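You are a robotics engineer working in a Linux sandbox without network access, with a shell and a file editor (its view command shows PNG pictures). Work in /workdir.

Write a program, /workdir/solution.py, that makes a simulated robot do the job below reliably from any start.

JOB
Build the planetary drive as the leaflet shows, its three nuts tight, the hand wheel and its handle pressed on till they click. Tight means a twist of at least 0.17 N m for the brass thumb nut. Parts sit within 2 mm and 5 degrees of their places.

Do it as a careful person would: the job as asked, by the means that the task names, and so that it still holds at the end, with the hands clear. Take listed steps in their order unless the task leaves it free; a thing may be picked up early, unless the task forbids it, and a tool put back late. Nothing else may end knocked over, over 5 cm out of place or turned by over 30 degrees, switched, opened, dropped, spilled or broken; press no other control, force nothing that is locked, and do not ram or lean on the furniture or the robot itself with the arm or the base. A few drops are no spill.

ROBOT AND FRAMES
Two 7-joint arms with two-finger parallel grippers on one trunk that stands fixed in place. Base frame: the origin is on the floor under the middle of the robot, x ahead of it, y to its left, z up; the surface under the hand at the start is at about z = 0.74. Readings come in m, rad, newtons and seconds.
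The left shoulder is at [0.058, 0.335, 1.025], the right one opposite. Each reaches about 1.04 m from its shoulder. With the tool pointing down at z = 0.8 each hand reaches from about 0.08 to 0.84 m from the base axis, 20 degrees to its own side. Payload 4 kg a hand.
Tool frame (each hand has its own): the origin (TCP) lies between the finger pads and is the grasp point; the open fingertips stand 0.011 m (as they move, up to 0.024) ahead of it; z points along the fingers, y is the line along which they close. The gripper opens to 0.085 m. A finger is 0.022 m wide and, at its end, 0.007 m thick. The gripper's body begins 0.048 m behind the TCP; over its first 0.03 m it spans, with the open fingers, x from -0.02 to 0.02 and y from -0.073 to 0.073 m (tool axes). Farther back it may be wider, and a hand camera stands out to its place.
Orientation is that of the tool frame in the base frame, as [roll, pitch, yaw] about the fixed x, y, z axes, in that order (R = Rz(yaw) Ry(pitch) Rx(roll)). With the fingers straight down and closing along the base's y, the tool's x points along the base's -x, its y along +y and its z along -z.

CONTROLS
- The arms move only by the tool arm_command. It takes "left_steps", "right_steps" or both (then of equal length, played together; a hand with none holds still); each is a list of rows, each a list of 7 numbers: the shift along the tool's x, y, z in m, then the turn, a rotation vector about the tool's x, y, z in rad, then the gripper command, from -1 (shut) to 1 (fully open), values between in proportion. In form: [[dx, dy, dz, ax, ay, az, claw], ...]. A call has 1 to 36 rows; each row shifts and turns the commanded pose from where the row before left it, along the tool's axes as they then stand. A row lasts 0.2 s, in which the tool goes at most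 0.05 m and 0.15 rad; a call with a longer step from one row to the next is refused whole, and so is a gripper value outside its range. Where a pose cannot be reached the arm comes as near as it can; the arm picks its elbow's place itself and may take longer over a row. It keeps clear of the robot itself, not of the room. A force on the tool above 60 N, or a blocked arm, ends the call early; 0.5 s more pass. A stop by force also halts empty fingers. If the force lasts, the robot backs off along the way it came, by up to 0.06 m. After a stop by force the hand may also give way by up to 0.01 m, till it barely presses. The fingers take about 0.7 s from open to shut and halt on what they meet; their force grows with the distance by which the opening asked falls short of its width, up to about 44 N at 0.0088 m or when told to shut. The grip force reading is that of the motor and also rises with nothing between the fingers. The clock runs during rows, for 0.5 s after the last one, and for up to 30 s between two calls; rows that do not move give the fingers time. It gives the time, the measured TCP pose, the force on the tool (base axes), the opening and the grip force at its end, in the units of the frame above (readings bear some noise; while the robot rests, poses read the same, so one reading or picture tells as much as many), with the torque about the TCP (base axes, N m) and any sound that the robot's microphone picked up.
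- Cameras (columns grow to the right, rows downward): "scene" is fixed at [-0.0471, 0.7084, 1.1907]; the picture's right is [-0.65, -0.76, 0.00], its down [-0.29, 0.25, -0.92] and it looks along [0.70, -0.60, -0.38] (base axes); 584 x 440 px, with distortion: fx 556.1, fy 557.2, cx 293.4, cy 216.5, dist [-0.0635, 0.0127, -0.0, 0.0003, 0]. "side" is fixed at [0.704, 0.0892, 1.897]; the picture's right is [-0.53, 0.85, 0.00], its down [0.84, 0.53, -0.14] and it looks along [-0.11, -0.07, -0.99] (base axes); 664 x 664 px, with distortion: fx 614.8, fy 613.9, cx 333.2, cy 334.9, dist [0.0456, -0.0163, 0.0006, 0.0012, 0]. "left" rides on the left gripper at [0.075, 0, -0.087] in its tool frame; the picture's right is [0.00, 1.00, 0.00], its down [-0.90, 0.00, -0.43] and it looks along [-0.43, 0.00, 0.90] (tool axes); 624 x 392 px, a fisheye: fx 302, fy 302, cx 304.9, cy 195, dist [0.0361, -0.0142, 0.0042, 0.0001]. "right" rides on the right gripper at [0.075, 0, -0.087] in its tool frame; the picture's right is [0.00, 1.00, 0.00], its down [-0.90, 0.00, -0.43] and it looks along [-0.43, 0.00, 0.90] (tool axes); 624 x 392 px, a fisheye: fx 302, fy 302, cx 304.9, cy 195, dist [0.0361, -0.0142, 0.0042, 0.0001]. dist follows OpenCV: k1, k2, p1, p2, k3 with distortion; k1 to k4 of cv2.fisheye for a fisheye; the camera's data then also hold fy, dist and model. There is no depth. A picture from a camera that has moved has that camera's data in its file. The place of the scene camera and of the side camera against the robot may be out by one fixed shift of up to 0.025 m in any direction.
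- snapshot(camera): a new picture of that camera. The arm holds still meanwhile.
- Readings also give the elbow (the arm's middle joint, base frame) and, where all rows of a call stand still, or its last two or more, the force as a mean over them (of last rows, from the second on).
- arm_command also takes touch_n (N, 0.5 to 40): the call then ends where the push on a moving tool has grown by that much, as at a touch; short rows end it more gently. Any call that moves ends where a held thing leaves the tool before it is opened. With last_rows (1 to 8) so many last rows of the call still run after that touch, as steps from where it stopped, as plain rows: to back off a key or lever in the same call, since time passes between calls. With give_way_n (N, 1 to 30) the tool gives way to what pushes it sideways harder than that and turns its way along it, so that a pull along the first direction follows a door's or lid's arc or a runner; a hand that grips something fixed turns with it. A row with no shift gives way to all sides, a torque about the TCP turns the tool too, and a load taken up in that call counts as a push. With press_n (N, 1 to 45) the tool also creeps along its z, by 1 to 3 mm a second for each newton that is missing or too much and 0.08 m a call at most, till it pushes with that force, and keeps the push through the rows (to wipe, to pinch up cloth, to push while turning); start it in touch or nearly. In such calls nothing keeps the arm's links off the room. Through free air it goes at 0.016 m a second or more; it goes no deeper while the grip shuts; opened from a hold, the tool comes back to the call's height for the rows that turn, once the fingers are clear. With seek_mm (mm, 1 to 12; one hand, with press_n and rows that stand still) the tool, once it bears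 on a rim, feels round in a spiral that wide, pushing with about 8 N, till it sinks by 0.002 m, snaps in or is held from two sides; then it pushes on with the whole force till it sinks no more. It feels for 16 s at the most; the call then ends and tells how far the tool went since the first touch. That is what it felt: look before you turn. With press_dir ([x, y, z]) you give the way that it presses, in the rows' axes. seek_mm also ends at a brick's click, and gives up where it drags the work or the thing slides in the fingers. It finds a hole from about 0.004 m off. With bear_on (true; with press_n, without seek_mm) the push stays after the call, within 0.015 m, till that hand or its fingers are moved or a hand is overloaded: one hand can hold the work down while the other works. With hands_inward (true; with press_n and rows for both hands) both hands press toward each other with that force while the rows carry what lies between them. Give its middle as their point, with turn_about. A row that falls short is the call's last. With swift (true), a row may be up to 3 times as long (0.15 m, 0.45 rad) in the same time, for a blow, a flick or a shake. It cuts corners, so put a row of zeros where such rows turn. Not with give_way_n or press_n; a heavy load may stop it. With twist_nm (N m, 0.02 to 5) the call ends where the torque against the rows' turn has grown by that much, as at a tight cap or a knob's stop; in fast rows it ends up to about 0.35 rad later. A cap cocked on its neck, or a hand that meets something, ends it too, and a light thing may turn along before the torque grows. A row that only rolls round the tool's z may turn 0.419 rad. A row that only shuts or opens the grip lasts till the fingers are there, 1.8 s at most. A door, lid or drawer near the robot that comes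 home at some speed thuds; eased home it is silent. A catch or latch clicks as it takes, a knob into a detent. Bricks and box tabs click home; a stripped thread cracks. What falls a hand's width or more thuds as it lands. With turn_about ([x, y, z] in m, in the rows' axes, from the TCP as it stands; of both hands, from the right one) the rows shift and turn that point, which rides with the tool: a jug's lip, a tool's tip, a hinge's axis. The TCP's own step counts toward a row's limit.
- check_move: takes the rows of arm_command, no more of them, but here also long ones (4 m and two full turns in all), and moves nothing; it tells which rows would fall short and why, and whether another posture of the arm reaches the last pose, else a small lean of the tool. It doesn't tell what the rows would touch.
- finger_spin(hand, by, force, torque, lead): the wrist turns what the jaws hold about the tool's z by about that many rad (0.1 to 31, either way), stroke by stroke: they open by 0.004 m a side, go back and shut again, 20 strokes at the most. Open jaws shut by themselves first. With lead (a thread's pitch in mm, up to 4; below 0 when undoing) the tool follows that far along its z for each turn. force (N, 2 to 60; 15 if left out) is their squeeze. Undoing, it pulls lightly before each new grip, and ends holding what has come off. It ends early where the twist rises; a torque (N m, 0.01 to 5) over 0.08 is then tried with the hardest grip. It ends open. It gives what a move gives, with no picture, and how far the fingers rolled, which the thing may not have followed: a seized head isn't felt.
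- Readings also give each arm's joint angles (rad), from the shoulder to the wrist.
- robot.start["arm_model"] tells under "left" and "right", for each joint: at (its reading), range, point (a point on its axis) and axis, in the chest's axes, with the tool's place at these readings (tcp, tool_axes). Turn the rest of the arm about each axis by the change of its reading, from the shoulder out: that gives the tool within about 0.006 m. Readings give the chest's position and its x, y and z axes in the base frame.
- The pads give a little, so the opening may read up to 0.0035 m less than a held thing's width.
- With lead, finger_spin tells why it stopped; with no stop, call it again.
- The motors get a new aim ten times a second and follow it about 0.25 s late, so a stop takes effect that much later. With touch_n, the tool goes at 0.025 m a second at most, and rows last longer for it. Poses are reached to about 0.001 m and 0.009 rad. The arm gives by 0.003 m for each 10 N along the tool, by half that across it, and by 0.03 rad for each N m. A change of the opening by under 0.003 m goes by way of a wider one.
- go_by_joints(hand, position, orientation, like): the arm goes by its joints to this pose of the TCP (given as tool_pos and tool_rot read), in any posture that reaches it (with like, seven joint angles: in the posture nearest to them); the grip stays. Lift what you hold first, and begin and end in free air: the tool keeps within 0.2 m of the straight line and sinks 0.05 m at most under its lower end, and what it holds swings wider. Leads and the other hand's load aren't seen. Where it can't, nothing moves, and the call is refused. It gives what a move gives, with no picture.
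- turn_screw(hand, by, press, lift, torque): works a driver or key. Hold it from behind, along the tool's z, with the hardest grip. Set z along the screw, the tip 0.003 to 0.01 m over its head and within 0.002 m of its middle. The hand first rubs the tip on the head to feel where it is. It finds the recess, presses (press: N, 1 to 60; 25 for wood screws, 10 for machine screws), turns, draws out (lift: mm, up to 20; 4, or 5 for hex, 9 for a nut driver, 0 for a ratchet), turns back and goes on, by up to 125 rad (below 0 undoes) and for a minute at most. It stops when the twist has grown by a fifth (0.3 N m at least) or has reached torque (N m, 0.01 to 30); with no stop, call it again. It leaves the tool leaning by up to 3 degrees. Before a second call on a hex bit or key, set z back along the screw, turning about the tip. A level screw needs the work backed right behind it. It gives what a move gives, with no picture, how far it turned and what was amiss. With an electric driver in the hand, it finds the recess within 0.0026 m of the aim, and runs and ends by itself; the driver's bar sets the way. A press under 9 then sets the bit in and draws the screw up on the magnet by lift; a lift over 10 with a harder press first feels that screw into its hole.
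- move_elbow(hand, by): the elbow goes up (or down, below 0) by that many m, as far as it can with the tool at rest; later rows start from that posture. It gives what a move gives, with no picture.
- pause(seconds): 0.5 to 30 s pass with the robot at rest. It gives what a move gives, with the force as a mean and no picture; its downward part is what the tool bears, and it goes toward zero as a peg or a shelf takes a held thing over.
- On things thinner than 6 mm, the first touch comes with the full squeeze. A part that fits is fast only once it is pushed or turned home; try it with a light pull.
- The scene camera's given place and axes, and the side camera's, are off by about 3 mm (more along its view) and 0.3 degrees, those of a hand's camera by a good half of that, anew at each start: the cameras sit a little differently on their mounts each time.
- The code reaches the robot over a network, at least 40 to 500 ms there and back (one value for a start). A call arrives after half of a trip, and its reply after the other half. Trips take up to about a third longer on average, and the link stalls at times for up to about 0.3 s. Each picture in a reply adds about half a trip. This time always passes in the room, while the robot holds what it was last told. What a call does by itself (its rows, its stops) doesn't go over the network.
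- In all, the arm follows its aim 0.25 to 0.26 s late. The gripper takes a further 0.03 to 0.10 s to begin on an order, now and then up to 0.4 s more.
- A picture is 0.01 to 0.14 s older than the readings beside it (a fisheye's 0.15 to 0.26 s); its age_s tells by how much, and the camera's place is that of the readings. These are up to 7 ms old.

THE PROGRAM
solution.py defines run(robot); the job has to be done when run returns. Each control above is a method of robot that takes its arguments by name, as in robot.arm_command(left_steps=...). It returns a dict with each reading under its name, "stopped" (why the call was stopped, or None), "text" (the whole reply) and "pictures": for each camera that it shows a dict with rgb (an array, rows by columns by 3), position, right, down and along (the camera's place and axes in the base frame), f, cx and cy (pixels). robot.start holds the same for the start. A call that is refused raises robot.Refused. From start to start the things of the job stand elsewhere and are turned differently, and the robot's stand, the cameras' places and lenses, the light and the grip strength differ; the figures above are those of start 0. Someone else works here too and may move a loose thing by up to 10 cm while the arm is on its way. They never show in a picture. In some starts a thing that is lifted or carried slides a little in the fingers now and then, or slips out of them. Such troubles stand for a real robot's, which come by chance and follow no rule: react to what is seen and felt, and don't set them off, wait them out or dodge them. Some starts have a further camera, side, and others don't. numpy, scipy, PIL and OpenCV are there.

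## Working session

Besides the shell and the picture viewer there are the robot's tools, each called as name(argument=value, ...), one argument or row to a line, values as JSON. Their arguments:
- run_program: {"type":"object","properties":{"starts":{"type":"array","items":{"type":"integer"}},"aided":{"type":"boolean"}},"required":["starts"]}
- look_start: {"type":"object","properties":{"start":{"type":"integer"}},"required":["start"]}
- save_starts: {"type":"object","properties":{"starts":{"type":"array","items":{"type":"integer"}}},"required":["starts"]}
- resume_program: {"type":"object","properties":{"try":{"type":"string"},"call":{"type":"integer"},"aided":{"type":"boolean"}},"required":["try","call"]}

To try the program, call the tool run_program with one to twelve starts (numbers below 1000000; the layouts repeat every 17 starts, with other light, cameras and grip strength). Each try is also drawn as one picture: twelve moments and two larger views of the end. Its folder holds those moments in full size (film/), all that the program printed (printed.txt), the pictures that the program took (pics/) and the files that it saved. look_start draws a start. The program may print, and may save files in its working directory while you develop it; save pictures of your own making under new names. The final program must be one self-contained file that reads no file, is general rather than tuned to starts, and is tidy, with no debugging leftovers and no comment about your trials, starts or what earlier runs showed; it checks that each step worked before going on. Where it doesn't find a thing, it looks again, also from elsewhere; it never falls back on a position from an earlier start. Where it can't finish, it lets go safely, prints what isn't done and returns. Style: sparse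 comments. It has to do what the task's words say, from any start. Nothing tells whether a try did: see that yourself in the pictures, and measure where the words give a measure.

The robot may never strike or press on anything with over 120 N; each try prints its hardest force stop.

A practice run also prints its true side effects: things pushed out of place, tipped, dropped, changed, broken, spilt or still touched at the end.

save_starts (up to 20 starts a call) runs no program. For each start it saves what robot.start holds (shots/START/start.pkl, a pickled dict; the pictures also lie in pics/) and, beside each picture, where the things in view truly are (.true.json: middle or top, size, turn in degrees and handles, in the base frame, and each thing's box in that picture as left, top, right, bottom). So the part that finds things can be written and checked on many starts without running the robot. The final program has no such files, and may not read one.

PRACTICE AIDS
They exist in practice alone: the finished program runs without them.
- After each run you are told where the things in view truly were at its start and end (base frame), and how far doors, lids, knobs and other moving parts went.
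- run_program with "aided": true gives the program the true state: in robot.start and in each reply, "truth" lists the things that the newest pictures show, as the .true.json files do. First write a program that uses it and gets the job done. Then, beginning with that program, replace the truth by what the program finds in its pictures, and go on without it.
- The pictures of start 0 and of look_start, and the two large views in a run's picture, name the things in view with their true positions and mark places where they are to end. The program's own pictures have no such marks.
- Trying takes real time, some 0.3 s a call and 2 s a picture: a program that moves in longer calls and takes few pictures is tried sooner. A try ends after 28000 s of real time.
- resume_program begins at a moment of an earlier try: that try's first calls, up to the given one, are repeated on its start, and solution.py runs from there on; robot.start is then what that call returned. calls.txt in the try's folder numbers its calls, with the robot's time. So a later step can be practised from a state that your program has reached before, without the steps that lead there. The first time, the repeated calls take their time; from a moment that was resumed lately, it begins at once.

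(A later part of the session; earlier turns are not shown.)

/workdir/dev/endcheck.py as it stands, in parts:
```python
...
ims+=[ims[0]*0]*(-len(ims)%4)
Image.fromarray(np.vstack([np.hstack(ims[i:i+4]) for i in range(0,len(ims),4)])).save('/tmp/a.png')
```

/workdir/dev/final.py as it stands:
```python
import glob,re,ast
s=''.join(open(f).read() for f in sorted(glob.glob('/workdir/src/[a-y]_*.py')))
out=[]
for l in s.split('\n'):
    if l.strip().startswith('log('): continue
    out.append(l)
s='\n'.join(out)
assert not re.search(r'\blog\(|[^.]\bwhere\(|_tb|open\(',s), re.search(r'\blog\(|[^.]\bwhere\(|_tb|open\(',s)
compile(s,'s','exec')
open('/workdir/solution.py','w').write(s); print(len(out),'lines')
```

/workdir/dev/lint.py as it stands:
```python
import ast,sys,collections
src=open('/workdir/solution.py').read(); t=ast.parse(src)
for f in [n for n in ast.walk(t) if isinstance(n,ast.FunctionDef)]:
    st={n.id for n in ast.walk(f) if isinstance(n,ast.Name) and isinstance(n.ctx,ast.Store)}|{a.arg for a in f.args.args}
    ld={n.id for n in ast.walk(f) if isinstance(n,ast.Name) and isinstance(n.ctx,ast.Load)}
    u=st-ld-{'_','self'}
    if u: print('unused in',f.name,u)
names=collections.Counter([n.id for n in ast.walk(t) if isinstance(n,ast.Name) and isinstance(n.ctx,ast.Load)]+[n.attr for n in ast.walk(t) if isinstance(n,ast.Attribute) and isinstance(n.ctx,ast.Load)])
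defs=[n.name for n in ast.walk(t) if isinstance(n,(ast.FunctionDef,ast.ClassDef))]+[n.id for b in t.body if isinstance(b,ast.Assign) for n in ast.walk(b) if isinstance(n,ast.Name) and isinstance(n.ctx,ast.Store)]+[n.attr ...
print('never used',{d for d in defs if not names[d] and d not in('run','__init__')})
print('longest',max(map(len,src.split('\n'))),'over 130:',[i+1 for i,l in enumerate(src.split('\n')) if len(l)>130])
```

```bash
cd /workdir; for s in 174 134 58 66 67 119; do echo "#### $s"; grep INJECT -A3 runs/048_start$s/log.txt | head -4 | tr -d '\n'; echo; sed -n '/===== 18/,$p' runs/048_start$s/log.txt | grep "over seat\|lowered\|crank\|TROUBLE\|traced" | cut -c1-120; done
```

```text
#### 174
[0 0s] INJECT [[ 1.  -2.8  0. ] [-0.   2.2  0. ] [ 1.4 -1.1  0. ] [-0.9 -1.1  0. ]]
[606 1020s]   over seat: yaw -1.57 lean 9 [ 0.25 -0.33 18.43] rot [-0.  -0.2  0.1] F [-0.9 -0.5 -0.5] w 18.8
[607 1022s]   lowered [ 1.15  0.35 12.84] rot [ 0.1 -0.2  0.1] F [ 0.3 -0.5  1. ] w 18.8
[607 1022s] TROUBLE the handle does not go into its place
[633 1057s]   over seat: yaw -4.45 lean 0 [-0.17 -0.38 17.33] rot [ 0.2  0.1 -0.2] F [ 0.6  0.2 -0.3] w 18.4
[634 1059s]   lowered [-0.2  -1.41 -0.47] rot [-0.   0.  -0.3] F [-0.6 -0.9  1.1] w 18.4
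[647 1082s]   crank off -0.8 radius 18.4 score 0.47
#### 134
[0 0s] INJECT [[ 1.1  2.8  0. ] [ 2.1  0.6  0. ] [-1.7 -0.5  0. ] [ 1.2  0.6  0. ]]
[961 1742s]   over seat: yaw -1.56 lean 9 [ 0.31 -0.14 16.98] rot [0.2 0.  0.1] F [-0.1  0.7  0.4] w 18.8
[962 1744s]   lowered [0.89 3.09 3.96] rot [ 0.6 -0.4  0.2] F [0.4 2.7 2. ] w 18.8
[963 1746s]   lowered [1.82 2.9  2.48] rot [ 0.3 -0.7  0.3] F [-0.8  2.6 17.2] w 18.5
[964 1747s]   lowered [ 1.75  3.2  -5.02] rot [ 0.3 -0.6  0.3] F [-4.6  2.8 23. ] w 18.7
[964 1747s] TROUBLE the handle does not go into its place
[992 1790s]   over seat: yaw -4.68 lean 0 [-0.4  -0.21 18.2 ] rot [-0.   0.2 -0.1] F [-0.1  0.8  0.3] w 18.4
[993 1792s]   lowered [ 0.59 -0.52 11.4 ] rot [ 0.1 -0.1 -0.1] F [-0.5 -0.4  0.6] w 18.4
[993 1792s] TROUBLE the handle does not go into its place
[1016 1828s]   over seat: yaw -1.48 lean 0 [ 0.28 -0.3  18.21] rot [-0.  -0.2  0.2] F [-0.5  0.   0.4] w 18.5
[1017 1830s]   lowered [ 2.58  1.19 -0.1 ] rot [ 0.1 -0.4  0.2] F [-0.8 -1.6  9.8] w 18.5
[1029 1852s]   crank off 5.7 radius 17.9 score 0.49
[1034 1859s]   cranked right 0.0 [ 0.3  0.3 -0.4] 9.0
[1044 1874s]   crank off -0.0 radius 17.8 score 0.47
#### 58
[0 0s] INJECT [[-2.4 -1.8  0. ] [ 1.3  1.8  0. ] [ 1.7  0.6  0. ] [-1.4 -0.1  0. ]]
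[649 1300s]   over seat: yaw -4.46 lean 3 [-0.26 -0.01 17.06] rot [ 0.1  0.  -0.2] F [ 1.  -0.3  0.6] w 18.8
[650 1302s]   lowered [ 0.61 -0.3  11.77] rot [-0.2 -0.3 -0.1] F [-0.5 -0.1  0.2] w 18.2
[650 1302s] TROUBLE the handle does not go into its place
[674 1343s]   over seat: yaw -1.54 lean 0 [ 0.13 -0.35 18.26] rot [ 0.  -0.   0.1] F [ 0.2 -0.2 -0.1] w 18.6
[675 1345s]   lowered [-0.2  -0.97 -0.54] rot [ 0.1 -0.3  0.1] F [-0.1  0.4  0.6] w 18.6
[687 1367s]   crank off 2.0 radius 17.6 score 0.44
#### 66
[0 0s] INJECT [[-0.9 -2.9  0. ] [-0.1  2.2  0. ] [ 1.6  0.7  0. ] [-1.4  0.   0. ]]
[598 1158s]   over seat: yaw -1.58 lean 9 [ 0.42 -0.12 17.69] rot [ 0.1 -0.1 -0.5] F [-0.7 -0.1  0.4] w 18.9
[599 1160s]   lowered [ 1.04  0.47 -0.63] rot [ 0.3 -0.3 -0.5] F [0.5 0.1 0.7] w 18.9
[611 1180s]   crank off 0.1 radius 18.2 score 0.49
#### 67
[0 0s] INJECT [[ 0.5 -3.   0. ] [-1.1 -1.9  0. ] [ 0.3 -1.8  0. ] [-0.8  1.1  0. ]]
[571 1189s]   over seat: yaw 1.59 lean 12 [-0.28 -0.09 18.25] rot [ 0.  -0.  -0.2] F [ 0.3 -0.7 -0.2] w 18.7
[572 1191s]   lowered [ 0.4  -0.9  12.36] rot [-0.2 -0.3 -0.3] F [ 0.3  0.5 -0.6] w 18.7
[572 1191s] TROUBLE the handle does not go into its place
[598 1237s]   over seat: yaw 4.73 lean 0 [ 0.24  0.21 19.46] rot [-0.4 -0.1  0.2] F [0.1 0.2 0.4] w 18.7
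[599 1239s]   lowered [ 0.71 -0.76 -0.74] rot [-0.5 -0.2  0.2] F [0.9 0.2 1.1] w 18.7
[611 1260s]   crank off -3.6 radius 18.3 score 0.45
[615 1268s]   cranked left 0.0 [1.1 0.7 0. ] 9.0
[625 1285s]   crank off -0.4 radius 18.9 score 0.44
#### 119
[0 0s] INJECT [[ 2.9 -0.6  0. ] [-1.9  1.1  0. ] [-1.3  1.2  0. ] [ 0.5 -1.3  0. ]]
[646 1152s]   over seat: yaw -4.69 lean 0 [ 0.51 -0.56 19.04] rot [-0.2 -0.3  0.1] F [-0.2 -0.7 -0.3] w 18.7
[647 1154s]   lowered [ 0.86 -0.88 13.44] rot [-0.1 -0.7  0.1] F [-0.3  0.3  1.2] w 18.7
[647 1154s] TROUBLE the handle does not go into its place
[672 1190s]   over seat: yaw -1.55 lean 0 [ 0.14  0.03 19.04] rot [-0.1  0.2 -0. ] F [-0.6  0.5  0.3] w 18.2
[673 1192s]   lowered [ 0.89 -0.5  13.24] rot [-0.2 -0.  -0.1] F [ 0.7 -0.3  2.8] w 18.2
[673 1192s] TROUBLE the handle does not go into its place
[701 1230s]   over seat: yaw -4.68 lean 0 [ 0.41 -0.69 17.84] rot [-0.2  0.2 -0.1] F [-0.5 -0.9 -0.5] w 18.9
[702 1232s]   lowered [-0.21 -0.66 -0.76] rot [ 0.1 -0.1 -0. ] F [-1.8 -1.8 11.9] w 18.9
[714 1250s]   crank off -0.9 radius 17.8 score 0.50
```

```bash
cd /workdir; python dev/final.py; python dev/lint.py; cp solution.py bak/final_049.py; rm -rf bak/src_049; cp -r src bak/src_049; awk 'length>125' solution.py | wc -l
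```

```text
2153 lines
unused in hides {'eye'}
unused in edges {'eye'}
never used set()
longest 129 over 130: []
2
```

run_program(
  starts=[185,186,187,188,189,190,191,192,193,194,195,196],
)

```text
start 185: the program ran to its end; ended at 1150 s after 689 calls; force stops 0; side effects: none; picture: runs/049_start185/film.png
truly, at the start (base frame, m): ball bearing middle [0.359, -0.061, 0.744], turned -145.0 degrees; ball bearing middle [0.692, -0.405, 0.744], turned 11.0 degrees; pulley carrier middle [0.567, 0.334, 0.758], turned 125.0 degrees; sun carrier middle [0.664, -0.111, 0.761], turned -170.0 degrees; ring gear middle [0.578, 0.175, 0.752], turned -90.0 degrees; planet gear middle [0.453, 0.147, 0.749], turned -164.0 degrees; planet gear middle [0.529, -0.28, 0.749], turned 70.0 degrees; planet gear middle [0.429, -0.049, 0.749], turned 176.0 degrees; ring gear middle [0.73, 0.192, 0.752], turned -80.0 degrees; planet gear middle [0.97, -0.207, 0.749], turned -113.0 degrees; planet gear middle [0.523, -0.148, 0.749], turned -105.0 degrees; planet gear middle [0.754, -0.048, 0.749], turned -69.0 degrees; sun gear middle [0.705, -0.227, 0.765], turned -77.0 degrees; bearing bridge middle [0.755, 0.374, 0.746], turned -61.0 degrees; brass thumb nut middle [0.74, 0.046, 0.747], turned -36.0 degrees; brass thumb nut middle [0.751, -0.373, 0.747], turned 144.0 degrees
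truly, at the end (base frame, m): ball bearing middle [0.615, -0.01, 0.753], turned -144.0 degrees; ball bearing middle [0.616, -0.009, 0.827], turned 7.0 degrees; pulley carrier middle [0.619, -0.004, 0.769], turned 149.0 degrees; sun carrier middle [0.608, -0.01, 0.791], turned -90.0 degrees; ring gear middle [0.624, -0.01, 0.808], turned -90.0 degrees; planet gear middle [0.63, -0.036, 0.779], turned -134.0 degrees; planet gear middle [0.631, 0.016, 0.804], turned 45.0 degrees; planet gear middle [0.585, -0.01, 0.779], turned 168.0 degrees; ring gear middle [0.623, -0.01, 0.783], turned -90.0 degrees; planet gear middle [0.631, -0.036, 0.804], turned -166.0 degrees; planet gear middle [0.63, 0.016, 0.779], turned -102.0 degrees; planet gear middle [0.585, -0.01, 0.804], turned -16.0 degrees; sun gear middle [0.616, -0.01, 0.82], turned -28.0 degrees; bearing bridge middle [0.631, -0.009, 0.827], turned -90.0 degrees; brass thumb nut middle [0.584, 0.044, 0.835], turned -53.0 degrees; brass thumb nut middle [0.584, -0.063, 0.835], turned 164.0 degrees
planet: the planet is not where it was
bridge: the left hand was stopped: stopped in row 8 (left hand): the held thing left the tool; the commanded pose is now the measured one
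The drive is built.

start 186: the program ran to its end; ended at 1177 s after 592 calls; force stops 0; side effects: none; picture: runs/049_start186/film.png
truly, at the start (base frame, m): ball bearing middle [0.507, -0.092, 0.744], turned -141.0 degrees; ball bearing middle [0.723, -0.243, 0.744], turned -65.0 degrees; pulley carrier middle [0.559, 0.502, 0.758], turned 113.0 degrees; sun carrier middle [0.682, -0.064, 0.761], turned 10.0 degrees; ring gear middle [0.492, 0.292, 0.752], turned -34.0 degrees; planet gear middle [0.499, 0.109, 0.749], turned 72.0 degrees; planet gear middle [0.779, -0.036, 0.749], turned -55.0 degrees; planet gear middle [0.605, -0.026, 0.749], turned 96.0 degrees; ring gear middle [0.702, 0.267, 0.752], turned 124.0 degrees; planet gear middle [0.415, -0.197, 0.749], turned 139.0 degrees; planet gear middle [0.569, -0.098, 0.749], turned -38.0 degrees; planet gear middle [0.398, -0.114, 0.749], turned -136.0 degrees; sun gear middle [0.819, -0.262, 0.765], turned 63.0 degrees; bearing bridge middle [0.87, 0.414, 0.746], turned -93.0 degrees; brass thumb nut middle [0.732, 0.145, 0.747], turned -112.0 degrees; brass thumb nut middle [0.587, -0.32, 0.747], turned -122.0 degrees
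truly, at the end (base frame, m): ball bearing middle [0.615, 0.09, 0.753], turned -139.0 degrees; ball bearing middle [0.615, 0.09, 0.827], turned -69.0 degrees; pulley carrier middle [0.619, 0.084, 0.769], turned 29.0 degrees; sun carrier middle [0.619, 0.084, 0.791], turned 29.0 degrees; ring gear middle [0.611, 0.097, 0.808], turned 30.0 degrees; planet gear middle [0.63, 0.116, 0.779], turned 47.0 degrees; planet gear middle [0.63, 0.064, 0.804], turned -44.0 degrees; planet gear middle [0.585, 0.091, 0.779], turned 48.0 degrees; ring gear middle [0.61, 0.082, 0.783], turned 150.0 degrees; planet gear middle [0.631, 0.116, 0.804], turned 136.0 degrees; planet gear middle [0.585, 0.091, 0.804], turned -74.0 degrees; planet gear middle [0.63, 0.065, 0.779], turned -164.0 degrees; sun gear middle [0.615, 0.09, 0.82], turned 88.0 degrees; bearing bridge middle [0.631, 0.091, 0.827], turned -90.0 degrees; brass thumb nut middle [0.677, 0.09, 0.835], turned -137.0 degrees; brass thumb nut middle [0.584, 0.036, 0.835], turned -102.0 degrees
The drive is built.

start 187: the program ran to its end; ended at 1377 s after 695 calls; force stops 0; side effects: none; picture: runs/049_start187/film.png
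truly, at the start (base frame, m): ball bearing middle [0.509, -0.032, 0.744], turned 148.0 degrees; ball bearing middle [0.714, -0.407, 0.744], turned -123.0 degrees; pulley carrier middle [0.525, 0.461, 0.758], turned 170.0 degrees; sun carrier middle [0.763, -0.18, 0.761], turned 162.0 degrees; ring gear middle [0.53, 0.214, 0.752], turned -14.0 degrees; planet gear middle [0.553, -0.172, 0.749], turned 59.0 degrees; planet gear middle [0.497, 0.077, 0.749], turned 150.0 degrees; planet gear middle [0.507, -0.287, 0.749], turned 26.0 degrees; ring gear middle [0.726, 0.253, 0.752], turned -69.0 degrees; planet gear middle [0.559, 0.098, 0.749], turned -92.0 degrees; planet gear middle [0.794, 0.051, 0.749], turned 85.0 degrees; planet gear middle [0.568, -0.364, 0.749], turned -60.0 degrees; sun gear middle [0.636, -0.25, 0.765], turned -54.0 degrees; bearing bridge middle [0.66, 0.44, 0.746], turned 94.0 degrees; brass thumb nut middle [0.93, -0.317, 0.747], turned 83.0 degrees; brass thumb nut middle [0.84, -0.241, 0.747], turned -47.0 degrees
truly, at the end (base frame, m): ball bearing middle [0.665, 0.039, 0.827], turned 150.0 degrees; ball bearing middle [0.665, 0.04, 0.753], turned -124.0 degrees; pulley carrier middle [0.669, 0.046, 0.769], turned 150.0 degrees; sun carrier middle [0.669, 0.047, 0.791], turned 151.0 degrees; ring gear middle [0.673, 0.04, 0.808], turned -90.0 degrees; planet gear middle [0.636, 0.04, 0.779], turned 48.0 degrees; planet gear middle [0.68, 0.014, 0.779], turned 135.0 degrees; planet gear middle [0.68, 0.066, 0.804], turned 17.0 degrees; ring gear middle [0.673, 0.04, 0.783], turned -90.0 degrees; planet gear middle [0.68, 0.066, 0.779], turned -132.0 degrees; planet gear middle [0.68, 0.014, 0.804], turned 104.0 degrees; planet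 gear middle [0.636, 0.039, 0.804], turned -103.0 degrees; sun gear middle [0.665, 0.04, 0.82], turned -29.0 degrees; bearing bridge middle [0.657, 0.053, 0.827], turned 30.0 degrees; brass thumb nut middle [0.634, -0.014, 0.835], turned 48.0 degrees; brass thumb nut middle [0.634, 0.094, 0.835], turned -40.0 degrees
planet: the planet is not seated
The drive is built.

start 188: the program ran to its end; ended at 1195 s after 644 calls; force stops 0; side effects: none; picture: runs/049_start188/film.png
truly, at the start (base frame, m): ball bearing middle [0.734, -0.114, 0.744], turned -53.0 degrees; ball bearing middle [0.31, -0.272, 0.744], turned -156.0 degrees; pulley carrier middle [0.513, 0.395, 0.758], turned 99.0 degrees; sun carrier middle [0.714, 0.002, 0.761], turned -137.0 degrees; ring gear middle [0.516, 0.198, 0.752], turned 117.0 degrees; planet gear middle [0.8, -0.314, 0.749], turned -35.0 degrees; planet gear middle [0.797, -0.072, 0.749], turned 168.0 degrees; planet gear middle [0.569, -0.217, 0.749], turned -111.0 degrees; ring gear middle [0.729, 0.186, 0.752], turned -102.0 degrees; planet gear middle [0.48, -0.018, 0.749], turned 116.0 degrees; planet gear middle [0.503, -0.163, 0.749], turned 71.0 degrees; planet gear middle [0.706, -0.393, 0.749], turned 117.0 degrees; sun gear middle [0.679, -0.144, 0.765], turned 158.0 degrees; bearing bridge middle [0.816, 0.367, 0.746], turned -72.0 degrees; brass thumb nut middle [0.375, -0.273, 0.747], turned 55.0 degrees; brass thumb nut middle [0.918, -0.31, 0.747], turned 64.0 degrees
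truly, at the end (base frame, m): ball bearing middle [0.615, -0.009, 0.827], turned -56.0 degrees; ball bearing middle [0.615, -0.01, 0.753], turned -155.0 degrees; pulley carrier middle [0.619, -0.016, 0.769], turned 31.0 degrees; sun carrier middle [0.608, -0.01, 0.791], turned -89.0 degrees; ring gear middle [0.611, -0.017, 0.808], turned 150.0 degrees; planet gear middle [0.585, -0.01, 0.804], turned -74.0 degrees; planet gear middle [0.63, -0.035, 0.804], turned 164.0 degrees; planet gear middle [0.631, -0.035, 0.779], turned 167.0 degrees; ring gear middle [0.624, -0.01, 0.783], turned -90.0 degrees; planet gear middle [0.585, -0.01, 0.779], turned 75.0 degrees; planet gear middle [0.63, 0.016, 0.779], turned 46.0 degrees; planet gear middle [0.63, 0.017, 0.804], turned 133.0 degrees; sun gear middle [0.615, -0.009, 0.82], turned -179.0 degrees; bearing bridge middle [0.63, -0.009, 0.827], turned -90.0 degrees; brass thumb nut middle [0.677, -0.01, 0.835], turned 30.0 degrees; brass thumb nut middle [0.584, -0.063, 0.835], turned 45.0 degrees
The drive is built.

start 189: the program ran to its end; ended at 1343 s after 728 calls; force stops 0; side effects: none; picture: runs/049_start189/film.png
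truly, at the start (base frame, m): ball bearing middle [0.589, -0.197, 0.744], turned 8.0 degrees; ball bearing middle [0.733, -0.198, 0.744], turned -12.0 degrees; pulley carrier middle [0.625, 0.462, 0.758], turned 67.0 degrees; sun carrier middle [0.528, 0.057, 0.761], turned -144.0 degrees; ring gear middle [0.501, 0.265, 0.752], turned 156.0 degrees; planet gear middle [0.645, -0.141, 0.749], turned -173.0 degrees; planet gear middle [0.538, -0.025, 0.749], turned 86.0 degrees; planet gear middle [0.807, -0.026, 0.749], turned 60.0 degrees; ring gear middle [0.735, 0.264, 0.752], turned 74.0 degrees; planet gear middle [0.762, 0.089, 0.749], turned 151.0 degrees; planet gear middle [0.822, 0.085, 0.749], turned -78.0 degrees; planet gear middle [0.633, -0.061, 0.749], turned -55.0 degrees; sun gear middle [0.745, -0.123, 0.765], turned 4.0 degrees; bearing bridge middle [0.768, 0.427, 0.746], turned -93.0 degrees; brass thumb nut middle [0.929, -0.265, 0.747], turned -153.0 degrees; brass thumb nut middle [0.496, -0.097, 0.747], turned 145.0 degrees
truly, at the end (base frame, m): ball bearing middle [0.665, 0.041, 0.753], turned 5.0 degrees; ball bearing middle [0.665, 0.04, 0.827], turned -9.0 degrees; pulley carrier middle [0.669, 0.034, 0.769], turned 32.0 degrees; sun carrier middle [0.668, 0.047, 0.791], turned 151.0 degrees; ring gear middle [0.661, 0.033, 0.783], turned 150.0 degrees; planet gear middle [0.68, 0.067, 0.804], turned -133.0 degrees; planet gear middle [0.679, 0.067, 0.779], turned 73.0 degrees; planet gear middle [0.68, 0.015, 0.804], turned 78.0 degrees; ring gear middle [0.661, 0.048, 0.808], turned 30.0 degrees; planet gear middle [0.68, 0.015, 0.779], turned 163.0 degrees; planet gear middle [0.635, 0.041, 0.804], turned -104.0 degrees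; planet gear middle [0.635, 0.04, 0.779], turned -76.0 degrees; sun gear middle [0.665, 0.041, 0.82], turned -33.0 degrees; bearing bridge middle [0.68, 0.041, 0.827], turned -90.0 degrees; brass thumb nut middle [0.634, -0.013, 0.835], turned -175.0 degrees; brass thumb nut middle [0.727, 0.04, 0.835], turned 146.0 degrees
planet: the planet does not mesh
bridge: the left hand was stopped: stopped in row 2 (left hand): the held thing left the tool; the commanded pose is now the measured one
handle: the handle does not go into its place
The drive is built.

start 190: the program ran to its end; ended at 1150 s after 637 calls; force stops 0; side effects: none; picture: runs/049_start190/film.png
truly, at the start (base frame, m): ball bearing middle [0.488, -0.233, 0.744], turned -73.0 degrees; ball bearing middle [0.691, -0.114, 0.744], turned -151.0 degrees; pulley carrier middle [0.469, 0.44, 0.758], turned -80.0 degrees; sun carrier middle [0.454, -0.147, 0.761], turned 131.0 degrees; ring gear middle [0.472, 0.241, 0.752], turned 171.0 degrees; planet gear middle [0.724, 0.037, 0.749], turned -167.0 degrees; planet gear middle [0.491, 0.02, 0.749], turned -65.0 degrees; planet gear middle [0.375, -0.3, 0.749], turned -173.0 degrees; ring gear middle [0.65, 0.177, 0.752], turned -20.0 degrees; planet gear middle [0.649, -0.295, 0.749], turned 13.0 degrees; planet gear middle [0.466, -0.331, 0.749], turned -174.0 degrees; planet gear middle [0.59, -0.374, 0.749], turned -106.0 degrees; sun gear middle [0.711, -0.188, 0.765], turned -26.0 degrees; bearing bridge middle [0.892, 0.294, 0.746], turned -37.0 degrees; brass thumb nut middle [0.571, -0.32, 0.747], turned 46.0 degrees; brass thumb nut middle [0.706, -0.306, 0.747], turned -36.0 degrees
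truly, at the end (base frame, m): ball bearing middle [0.616, -0.01, 0.827], turned -75.0 degrees; ball bearing middle [0.615, -0.01, 0.753], turned -150.0 degrees; pulley carrier middle [0.608, -0.01, 0.769], turned -91.0 degrees; sun carrier middle [0.62, -0.004, 0.791], turned 150.0 degrees; ring gear middle [0.611, -0.017, 0.783], turned 150.0 degrees; planet gear middle [0.586, -0.01, 0.779], turned -165.0 degrees; planet gear middle [0.631, 0.016, 0.779], turned -103.0 degrees; planet gear middle [0.63, -0.036, 0.779], turned -135.0 degrees; ring gear middle [0.611, -0.003, 0.808], turned 30.0 degrees; planet gear middle [0.586, -0.011, 0.804], turned -46.0 degrees; planet gear middle [0.631, -0.036, 0.804], turned 164.0 degrees; planet gear middle [0.631, 0.016, 0.804], turned -104.0 degrees; sun gear middle [0.616, -0.01, 0.82], turned 2.0 degrees; bearing bridge middle [0.631, -0.01, 0.827], turned -90.0 degrees; brass thumb nut middle [0.584, 0.044, 0.835], turned 75.0 degrees; brass thumb nut middle [0.677, -0.01, 0.835], turned -52.0 degrees
pulley carrier: the pulley carrier is not where it was
planet: the planet does not mesh
The drive is built.

start 191: the program ran to its end; ended at 1450 s after 661 calls; force stops 0; side effects: none; picture: runs/049_start191/film.png
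truly, at the start (base frame, m): ball bearing middle [0.362, -0.08, 0.744], turned -177.0 degrees; ball bearing middle [0.411, -0.202, 0.744], turned 69.0 degrees; pulley carrier middle [0.47, 0.373, 0.758], turned 141.0 degrees; sun carrier middle [0.682, -0.037, 0.761], turned 88.0 degrees; ring gear middle [0.463, 0.222, 0.752], turned -42.0 degrees; planet gear middle [0.588, -0.078, 0.749], turned -110.0 degrees; planet gear middle [0.733, 0.14, 0.749], turned -113.0 degrees; planet gear middle [0.606, -0.233, 0.749], turned -71.0 degrees; ring gear middle [0.669, 0.295, 0.752], turned -95.0 degrees; planet gear middle [0.428, 0.06, 0.749], turned 149.0 degrees; planet gear middle [0.6, -0.015, 0.749], turned -72.0 degrees; planet gear middle [0.759, -0.131, 0.749], turned -164.0 degrees; sun gear middle [0.587, -0.171, 0.765], turned 177.0 degrees; bearing bridge middle [0.689, 0.461, 0.746], turned -170.0 degrees; brass thumb nut middle [0.673, -0.149, 0.747], turned -166.0 degrees; brass thumb nut middle [0.474, -0.357, 0.747], turned 169.0 degrees
truly, at the end (base frame, m): ball bearing middle [0.615, 0.09, 0.753], turned -177.0 degrees; ball bearing middle [0.615, 0.09, 0.827], turned 74.0 degrees; pulley carrier middle [0.619, 0.097, 0.769], turned 150.0 degrees; sun carrier middle [0.618, 0.097, 0.791], turned 150.0 degrees; ring gear middle [0.623, 0.09, 0.808], turned -90.0 degrees; planet gear middle [0.63, 0.064, 0.779], turned -167.0 degrees; planet gear middle [0.63, 0.116, 0.779], turned 135.0 degrees; planet gear middle [0.585, 0.09, 0.804], turned -74.0 degrees; ring gear middle [0.623, 0.09, 0.783], turned -90.0 degrees; planet gear middle [0.585, 0.09, 0.779], turned 105.0 degrees; planet gear middle [0.63, 0.116, 0.804], turned -13.0 degrees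; planet gear middle [0.63, 0.064, 0.804], turned -133.0 degrees; sun gear middle [0.615, 0.09, 0.82], turned 178.0 degrees; bearing bridge middle [0.607, 0.077, 0.827], turned 150.0 degrees; brass thumb nut middle [0.584, 0.144, 0.835], turned -169.0 degrees; brass thumb nut middle [0.584, 0.037, 0.835], turned -167.0 degrees
bearing: the right hand was stopped: stopped in row 9 (right hand): the held thing left the tool; the commanded pose is now the measured one
wheel: the right hand was stopped: stopped in row 7 (right hand): the held thing left the tool; the commanded pose is now the measured one
The drive is built.

start 192: the program ran to its end; ended at 1069 s after 590 calls; force stops 0; side effects: none; picture: runs/049_start192/film.png
truly, at the start (base frame, m): ball bearing middle [0.568, -0.121, 0.744], turned -93.0 degrees; ball bearing middle [0.412, -0.041, 0.744], turned -52.0 degrees; pulley carrier middle [0.407, 0.164, 0.758], turned 31.0 degrees; sun carrier middle [0.423, -0.257, 0.761], turned -152.0 degrees; ring gear middle [0.757, 0.362, 0.752], turned -1.0 degrees; planet gear middle [0.557, 0.158, 0.749], turned 178.0 degrees; planet gear middle [0.499, 0.069, 0.749], turned 104.0 degrees; planet gear middle [0.594, -0.397, 0.749], turned 25.0 degrees; ring gear middle [0.727, 0.163, 0.752], turned 83.0 degrees; planet gear middle [0.736, -0.045, 0.749], turned -28.0 degrees; planet gear middle [0.476, -0.096, 0.749], turned 134.0 degrees; planet gear middle [0.738, -0.165, 0.749], turned -59.0 degrees; sun gear middle [0.59, -0.313, 0.765], turned 14.0 degrees; bearing bridge middle [0.574, 0.34, 0.746], turned 33.0 degrees; brass thumb nut middle [0.792, -0.096, 0.747], turned 75.0 degrees; brass thumb nut middle [0.718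, -0.307, 0.747], turned 78.0 degrees
truly, at the end (base frame, m): ball bearing middle [0.615, -0.01, 0.827], turned -91.0 degrees; ball bearing middle [0.615, -0.01, 0.753], turned -53.0 degrees; pulley carrier middle [0.618, -0.016, 0.769], turned 30.0 degrees; sun carrier middle [0.607, -0.01, 0.791], turned -89.0 degrees; ring gear middle [0.611, -0.003, 0.808], turned 30.0 degrees; planet gear middle [0.63, -0.036, 0.779], turned 134.0 degrees; planet gear middle [0.585, -0.01, 0.779], turned 73.0 degrees; planet gear middle [0.585, -0.01, 0.804], turned 16.0 degrees; ring gear middle [0.61, -0.003, 0.783], turned 30.0 degrees; planet gear middle [0.63, -0.036, 0.804], turned 15.0 degrees; planet gear middle [0.629, 0.016, 0.779], turned 104.0 degrees; planet gear middle [0.629, 0.016, 0.804], turned -45.0 degrees; sun gear middle [0.615, -0.01, 0.82], turned 1.0 degrees; bearing bridge middle [0.607, 0.003, 0.827], turned 30.0 degrees; brass thumb nut middle [0.584, -0.063, 0.835], turned 54.0 degrees; brass thumb nut middle [0.677, -0.01, 0.835], turned 61.0 degrees
The drive is built.

start 193: the program ran to its end; ended at 1166 s after 664 calls; force stops 0; side effects: none; picture: runs/049_start193/film.png
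truly, at the start (base frame, m): ball bearing middle [0.429, -0.006, 0.744], turned -155.0 degrees; ball bearing middle [0.944, -0.108, 0.744], turned 54.0 degrees; pulley carrier middle [0.432, 0.336, 0.758], turned 92.0 degrees; sun carrier middle [0.707, -0.299, 0.761], turned 160.0 degrees; ring gear middle [0.384, 0.134, 0.752], turned -74.0 degrees; planet gear middle [0.663, -0.035, 0.749], turned -77.0 degrees; planet gear middle [0.585, -0.231, 0.749], turned 159.0 degrees; planet gear middle [0.615, -0.338, 0.749], turned -117.0 degrees; ring gear middle [0.659, 0.286, 0.752], turned 82.0 degrees; planet gear middle [0.55, -0.105, 0.749], turned 135.0 degrees; planet gear middle [0.713, -0.145, 0.749], turned 104.0 degrees; planet gear middle [0.712, -0.2, 0.749], turned -89.0 degrees; sun gear middle [0.742, -0.057, 0.765], turned -51.0 degrees; bearing bridge middle [0.773, 0.505, 0.746], turned -50.0 degrees; brass thumb nut middle [0.38, -0.084, 0.747], turned 89.0 degrees; brass thumb nut middle [0.785, 0.009, 0.747], turned 134.0 degrees
truly, at the end (base frame, m): ball bearing middle [0.615, 0.14, 0.753], turned -127.0 degrees; ball bearing middle [0.615, 0.14, 0.827], turned -62.0 degrees; pulley carrier middle [0.619, 0.133, 0.769], turned 30.0 degrees; sun carrier middle [0.618, 0.147, 0.791], turned 150.0 degrees; ring gear middle [0.623, 0.14, 0.783], turned -90.0 degrees; planet gear middle [0.585, 0.14, 0.779], turned 12.0 degrees; planet gear middle [0.63, 0.114, 0.779], turned -164.0 degrees; planet gear middle [0.63, 0.114, 0.804], turned -44.0 degrees; ring gear middle [0.611, 0.147, 0.808], turned 30.0 degrees; planet gear middle [0.629, 0.166, 0.779], turned 134.0 degrees; planet gear middle [0.63, 0.166, 0.804], turned 135.0 degrees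; planet gear middle [0.585, 0.14, 0.804], turned -104.0 degrees; sun gear middle [0.615, 0.14, 0.82], turned -91.0 degrees; bearing bridge middle [0.631, 0.14, 0.827], turned -90.0 degrees; brass thumb nut middle [0.677, 0.14, 0.835], turned 73.0 degrees; brass thumb nut middle [0.584, 0.087, 0.835], turned 112.0 degrees
planet: the planet is not seated
bearing: the right hand was stopped: stopped in row 19 (right hand): the held thing left the tool; the commanded pose is now the measured one
The drive is built.

start 194: the program ran to its end; ended at 1208 s after 575 calls; force stops 0; side effects: none; picture: runs/049_start194/film.png
truly, at the start (base frame, m): ball bearing middle [0.586, -0.053, 0.744], turned 90.0 degrees; ball bearing middle [0.931, -0.174, 0.744], turned 14.0 degrees; pulley carrier middle [0.614, 0.471, 0.758], turned -165.0 degrees; sun carrier middle [0.482, 0.052, 0.761], turned 18.0 degrees; ring gear middle [0.529, 0.228, 0.752], turned 128.0 degrees; planet gear middle [0.725, 0.121, 0.749], turned 170.0 degrees; planet gear middle [0.673, -0.066, 0.749], turned 172.0 degrees; planet gear middle [0.601, -0.181, 0.749], turned -67.0 degrees; ring gear middle [0.701, 0.292, 0.752], turned -91.0 degrees; planet gear middle [0.532, -0.153, 0.749], turned 7.0 degrees; planet gear middle [0.853, -0.344, 0.749], turned 31.0 degrees; planet gear middle [0.673, -0.004, 0.749], turned 15.0 degrees; sun gear middle [0.549, -0.314, 0.765], turned 66.0 degrees; bearing bridge middle [0.797, 0.449, 0.746], turned 159.0 degrees; brass thumb nut middle [0.72, 0.069, 0.747], turned -115.0 degrees; brass thumb nut middle [0.74, 0.02, 0.747], turned -170.0 degrees
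truly, at the end (base frame, m): ball bearing middle [0.615, 0.09, 0.753], turned 91.0 degrees; ball bearing middle [0.615, 0.091, 0.827], turned -15.0 degrees; pulley carrier middle [0.619, 0.097, 0.769], turned 152.0 degrees; sun carrier middle [0.619, 0.084, 0.791], turned 31.0 degrees; ring gear middle [0.611, 0.082, 0.808], turned 150.0 degrees; planet gear middle [0.631, 0.065, 0.779], turned 165.0 degrees; planet gear middle [0.63, 0.116, 0.804], turned -134.0 degrees; planet gear middle [0.585, 0.09, 0.804], turned -103.0 degrees; ring gear middle [0.624, 0.09, 0.783], turned -90.0 degrees; planet gear middle [0.585, 0.09, 0.779], turned -15.0 degrees; planet gear middle [0.63, 0.065, 0.804], turned 75.0 degrees; planet gear middle [0.629, 0.116, 0.779], turned 15.0 degrees; sun gear middle [0.615, 0.091, 0.82], turned 58.0 degrees; bearing bridge middle [0.607, 0.077, 0.827], turned 150.0 degrees; brass thumb nut middle [0.677, 0.09, 0.835], turned -132.0 degrees; brass thumb nut middle [0.584, 0.144, 0.835], turned 173.0 degrees
The drive is built.

start 195: the program ran to its end; ended at 1290 s after 734 calls; force stops 0; side effects: none; picture: runs/049_start195/film.png
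truly, at the start (base frame, m): ball bearing middle [0.584, -0.332, 0.744], turned 16.0 degrees; ball bearing middle [0.574, -0.069, 0.744], turned -28.0 degrees; pulley carrier middle [0.61, 0.496, 0.758], turned 173.0 degrees; sun carrier middle [0.795, 0.051, 0.761], turned 167.0 degrees; ring gear middle [0.586, 0.323, 0.752], turned 22.0 degrees; planet gear middle [0.764, -0.144, 0.749], turned 136.0 degrees; planet gear middle [0.46, -0.035, 0.749], turned -169.0 degrees; planet gear middle [0.915, -0.234, 0.749], turned 58.0 degrees; ring gear middle [0.771, 0.356, 0.752], turned 73.0 degrees; planet gear middle [0.425, -0.183, 0.749], turned 59.0 degrees; planet gear middle [0.848, 0.235, 0.749], turned -159.0 degrees; planet gear middle [0.771, -0.041, 0.749], turned 120.0 degrees; sun gear middle [0.659, -0.284, 0.765], turned 158.0 degrees; bearing bridge middle [0.84, 0.52, 0.746], turned -172.0 degrees; brass thumb nut middle [0.453, -0.118, 0.747], turned -3.0 degrees; brass thumb nut middle [0.564, 0.07, 0.747], turned 153.0 degrees
truly, at the end (base frame, m): ball bearing middle [0.665, 0.14, 0.753], turned -44.0 degrees; pulley carrier middle [0.669, 0.147, 0.769], turned 151.0 degrees; sun carrier middle [0.669, 0.147, 0.791], turned 151.0 degrees; ring gear middle [0.661, 0.148, 0.783], turned 30.0 degrees; planet gear middle [0.68, 0.167, 0.804], turned -166.0 degrees; planet gear middle [0.68, 0.167, 0.779], turned -167.0 degrees; planet gear middle [0.68, 0.115, 0.804], turned 76.0 degrees; ring gear middle [0.661, 0.148, 0.808], turned 30.0 degrees; planet gear middle [0.635, 0.14, 0.779], turned 15.0 degrees; planet gear middle [0.681, 0.115, 0.779], turned -106.0 degrees; planet gear middle [0.635, 0.141, 0.804], turned -165.0 degrees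; sun gear middle [0.665, 0.141, 0.82], turned 153.0 degrees; bearing bridge middle [0.657, 0.127, 0.827], turned 150.0 degrees; brass thumb nut middle [0.727, 0.14, 0.835], turned -25.0 degrees; brass thumb nut middle [0.634, 0.194, 0.835], turned 129.0 degrees; brass thumb nut middle [0.634, 0.087, 0.835], turned -118.0 degrees
planet: the planet is not where it was
bearing: the bearing is not between the fingers
bearing: the right hand was stopped: stopped in row 2 (right hand): the held thing left the tool; the commanded pose is now the measured one
nut: the right hand was stopped: stopped in row 10 (right hand): the held thing left the tool; the commanded pose is now the measured one
The drive is built.

start 196: the program ran to its end; ended at 1170 s after 705 calls; force stops 0; side effects: none; picture: runs/049_start196/film.png
truly, at the start (base frame, m): ball bearing middle [0.769, -0.14, 0.744], turned -74.0 degrees; ball bearing middle [0.604, -0.252, 0.744], turned -77.0 degrees; pulley carrier middle [0.502, 0.489, 0.758], turned -51.0 degrees; sun carrier middle [0.638, -0.061, 0.761], turned -41.0 degrees; ring gear middle [0.419, 0.229, 0.752], turned 32.0 degrees; planet gear middle [0.478, 0.08, 0.749], turned -120.0 degrees; planet gear middle [0.673, -0.382, 0.749], turned -69.0 degrees; planet gear middle [0.573, -0.157, 0.749], turned -18.0 degrees; ring gear middle [0.691, 0.295, 0.752], turned 105.0 degrees; planet gear middle [0.751, -0.079, 0.749], turned 53.0 degrees; planet gear middle [0.76, -0.015, 0.749], turned 103.0 degrees; planet gear middle [0.721, -0.203, 0.749], turned -152.0 degrees; sun gear middle [0.516, -0.014, 0.765], turned -86.0 degrees; bearing bridge middle [0.755, 0.493, 0.746], turned -68.0 degrees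; brass thumb nut middle [0.663, -0.167, 0.747], turned 4.0 degrees; brass thumb nut middle [0.422, 0.065, 0.747], turned -10.0 degrees
truly, at the end (base frame, m): ball bearing middle [0.615, 0.09, 0.827], turned -69.0 degrees; ball bearing middle [0.615, 0.09, 0.753], turned -74.0 degrees; pulley carrier middle [0.607, 0.09, 0.769], turned -90.0 degrees; sun carrier middle [0.607, 0.09, 0.791], turned -90.0 degrees; ring gear middle [0.61, 0.097, 0.783], turned 30.0 degrees; planet gear middle [0.629, 0.116, 0.779], turned -165.0 degrees; planet gear middle [0.63, 0.064, 0.779], turned -46.0 degrees; planet gear middle [0.585, 0.09, 0.779], turned -76.0 degrees; ring gear middle [0.611, 0.083, 0.808], turned 150.0 degrees; planet gear middle [0.63, 0.116, 0.804], turned 48.0 degrees; planet gear middle [0.63, 0.064, 0.804], turned 138.0 degrees; planet gear middle [0.585, 0.091, 0.804], turned -163.0 degrees; sun gear middle [0.615, 0.09, 0.82], turned -95.0 degrees; bearing bridge middle [0.631, 0.09, 0.827], turned -90.0 degrees; brass thumb nut middle [0.584, 0.144, 0.835], turned 42.0 degrees; brass thumb nut middle [0.677, 0.09, 0.835], turned -28.0 degrees
planet: the planet does not mesh
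The drive is built.
```

View /workdir/runs/049_start195/film.png

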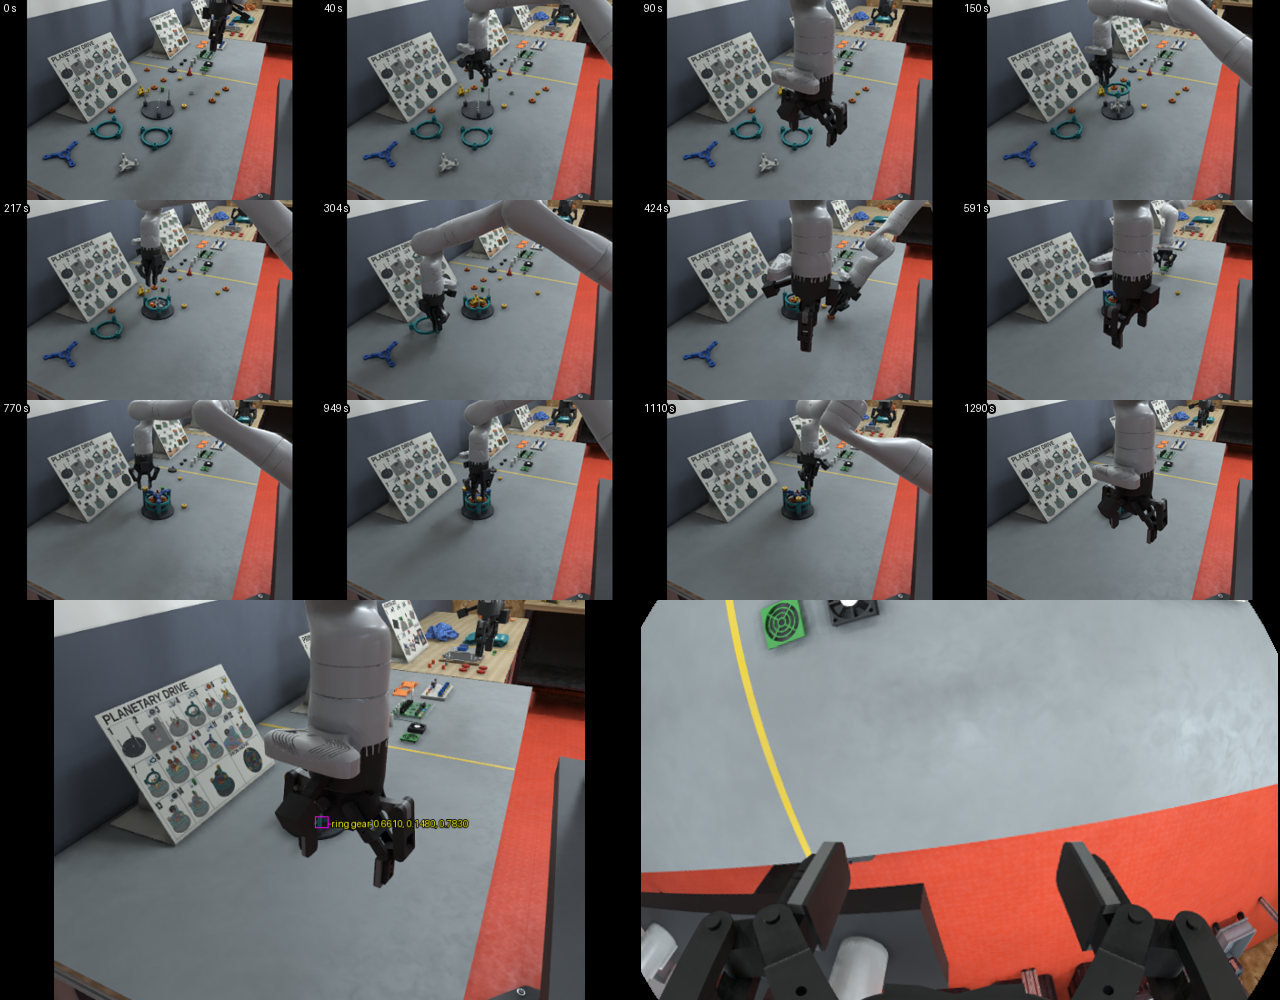

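```bash
cd /workdir; ls runs/049_start195/pics/*.png | wc -l; ls runs/049_start195/film; grep snapshot runs/049_start195/calls.txt | tr '\n' ';' | sed 's/ s snapshot//g'
```

```text
118
00_0s.png
01_40s.png
02_90s.png
03_150s.png
04_217s.png
05_304s.png
06_424s.png
07_591s.png
08_770s.png
09_949s.png
10_1110s.png
11_1290s.png
1 0.1;2 0.4;5 5.4;8 16.0;11 19.1;13 21.5;15 23.7;18 27.9;21 32.7;23 36.2;25 39.7;29 48.7;31 50.6;34 53.7;36 55.8;38 58.7;40 62.5;42 66.0;44 69.9;47 94.5;54 104.1;60 111.7;62 114.8;69 125.2;80 137.4;83 141.2;90 150.2;96 160.3;98 163.8;101 166.8;103 170.3;105 173.9;107 177.8;109 183.9;111 187.8;113 191.4;115 195.3;117 202.5;124 211.6;131 219.5;133 223.4;140 233.3;147 241.4;149 245.5;157 257.7;166 267.3;168 270.6;177 283.5;188 295.0;190 298.9;198 308.9;209 322.0;213 331.6;231 359.6;240 370.3;248 379.3;252 389.5;260 399.6;266 406.6;268 411.0;286 439.1;295 449.9;304 459.9;310 471.3;319 483.4;327 492.0;338 511.8;341 517.4;355 535.0;362 544.1;373 556.2;377 564.0;385 573.0;387 577.7;389 581.6;391 585.4;393 589.2;401 601.5;409 611.3;419 630.4;428 642.3;442 657.6;494 802.7;496 805.8;503 815.0;517 829.8;566 965.3;569 972.2;578 985.1;580 988.6;582 992.1;584 995.6;586 1000.0;588 1003.5;590 1007.0;592 1010.5;594 1014.6;603 1025.9;616 1040.0;673 1187.5;678 1198.4;687 1211.1;696 1221.0;701 1233.5;703 1237.0;705 1240.9;707 1244.8;709 1248.3;717 1259.2;724 1267.9;726 1272.0;728 1275.5;730 1279.0;732 1282.9;
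```

```bash
cd /workdir; cat > dev/sheet.py <<'EOF'
# contact sheet of a run's own pictures: sheet.py RUN call call ...
import sys,glob,cv2,numpy as np
ims=[]
for n in sys.argv[2:]:
    f=glob.glob(f'/workdir/runs/{sys.argv[1]}/pics/{int(n):03d}_*.png')[0]
    im=cv2.imread(f)[:, 100:524]; cv2.putText(im,f.split('/')[-1][:-4],(4,16),0,0.55,(0,255,255),1); ims.append(im)
ims+=[ims[0]*0]*(-len(ims)%4)
cv2.imwrite('/tmp/a.png',np.vstack([np.hstack(ims[i:i+4]) for i in range(0,len(ims),4)]))
EOF
python dev/sheet.py 049_start195 373 377 385 387 391 401 409 419 428 442 494 678
```

```text
Traceback (most recent call last):
  File "/workdir/dev/sheet.py", line 5, in <module>
    f=glob.glob(f'/workdir/runs/{sys.argv[1]}/pics/{int(n):03d}_*.png')[0]
      ~~~~~~~~~~~~~~~~~~~~~~~~~~~~~~~~~~~~~~~~~~~~~~~~~~~~~~~~~~~~~~~~~^^^
IndexError: list index out of range
```

View /tmp/a.png

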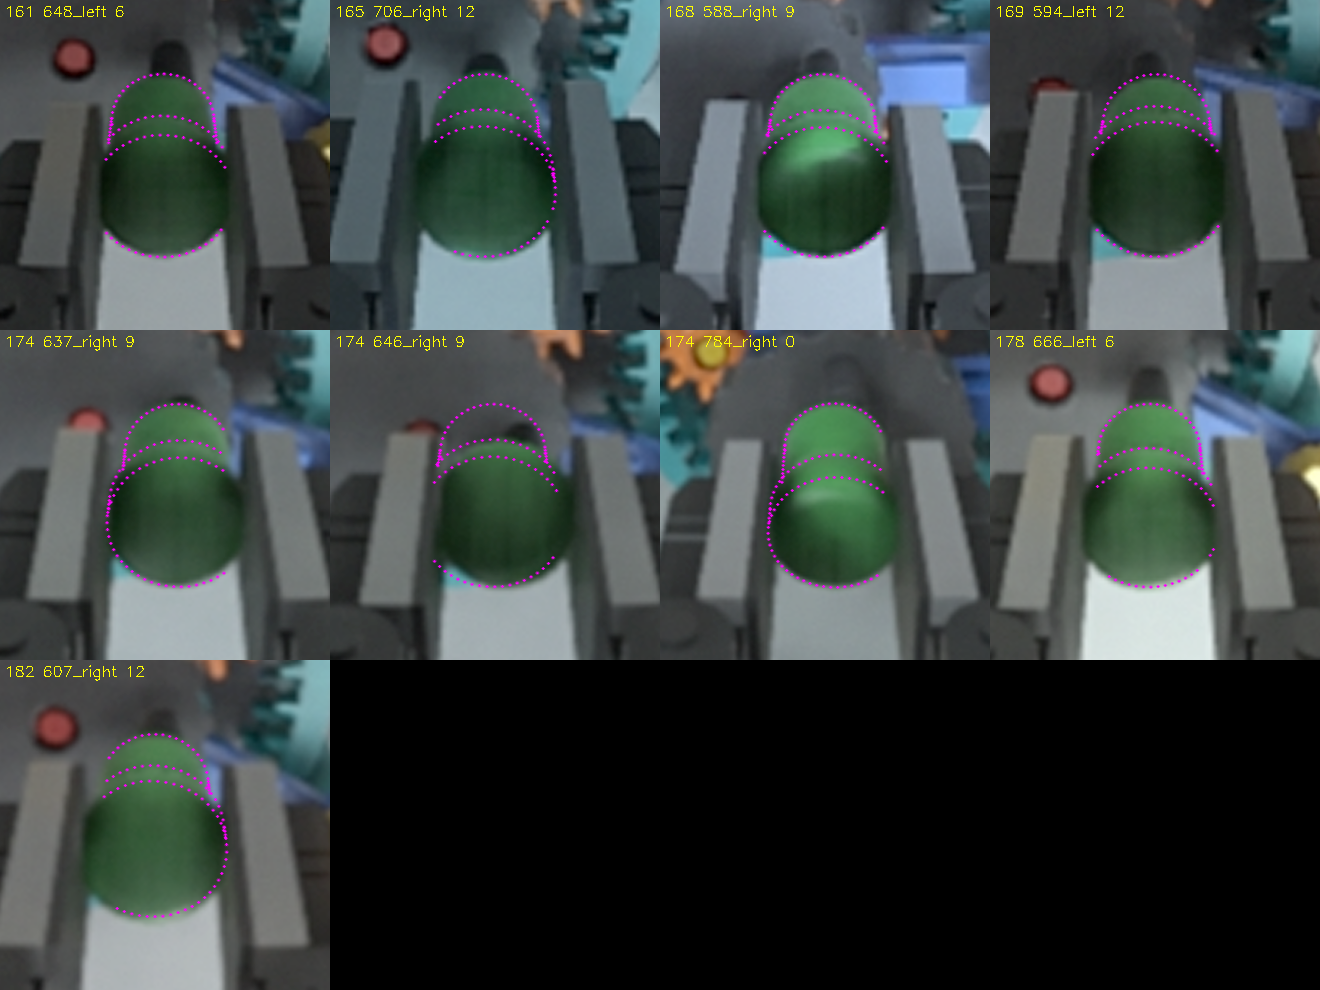

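```bash
cd /workdir; ls runs/049_start195/pics/*.png | xargs -n1 basename | sort -n | tr '\n' ' '
```

```text
000_left.png 000_right.png 000_scene.png 000_side.png 001_left.png 002_right.png 006_left.png 010_left.png 013_left.png 016_left.png 018_left.png 022_left.png 026_left.png 028_left.png 031_left.png 036_right.png 039_right.png 042_right.png 045_right.png 047_right.png 050_right.png 052_right.png 055_right.png 059_left.png 068_left.png 075_left.png 077_left.png 086_left.png 098_left.png 102_left.png 110_left.png 117_left.png 119_left.png 122_left.png 125_left.png 127_left.png 129_left.png 132_left.png 134_left.png 136_left.png 139_left.png 141_left.png 149_left.png 157_left.png 159_left.png 167_left.png 174_left.png 176_left.png 185_left.png 195_left.png 197_left.png 207_left.png 219_left.png 221_left.png 230_left.png 242_left.png 246_right.png 266_left.png 275_left.png 284_left.png 288_right.png 297_right.png 303_right.png 305_right.png 324_left.png 334_left.png 343_left.png 350_right.png 359_right.png 367_right.png 379_left.png 382_left.png 397_left.png 404_left.png 415_left.png 420_right.png 428_right.png 430_right.png 432_right.png 434_right.png 436_right.png 445_right.png 453_right.png 464_left.png 473_left.png 488_left.png 543_left.png 545_left.png 553_left.png 567_left.png 619_left.png 622_right.png 631_right.png 633_right.png 635_right.png 637_right.png 640_right.png 642_right.png 644_right.png 646_right.png 648_right.png 657_right.png 670_right.png 730_left.png 735_right.png 744_right.png 753_right.png 759_left.png 761_left.png 763_left.png 765_left.png 767_left.png 775_left.png 782_left.png 784_left.png 786_left.png 788_left.png 790_left.png 
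```

```bash
cd /workdir; python dev/sheet.py 049_start195 415 420 428 430 434 445 453 464 473 488 543 730
```

```text
(no output)
```

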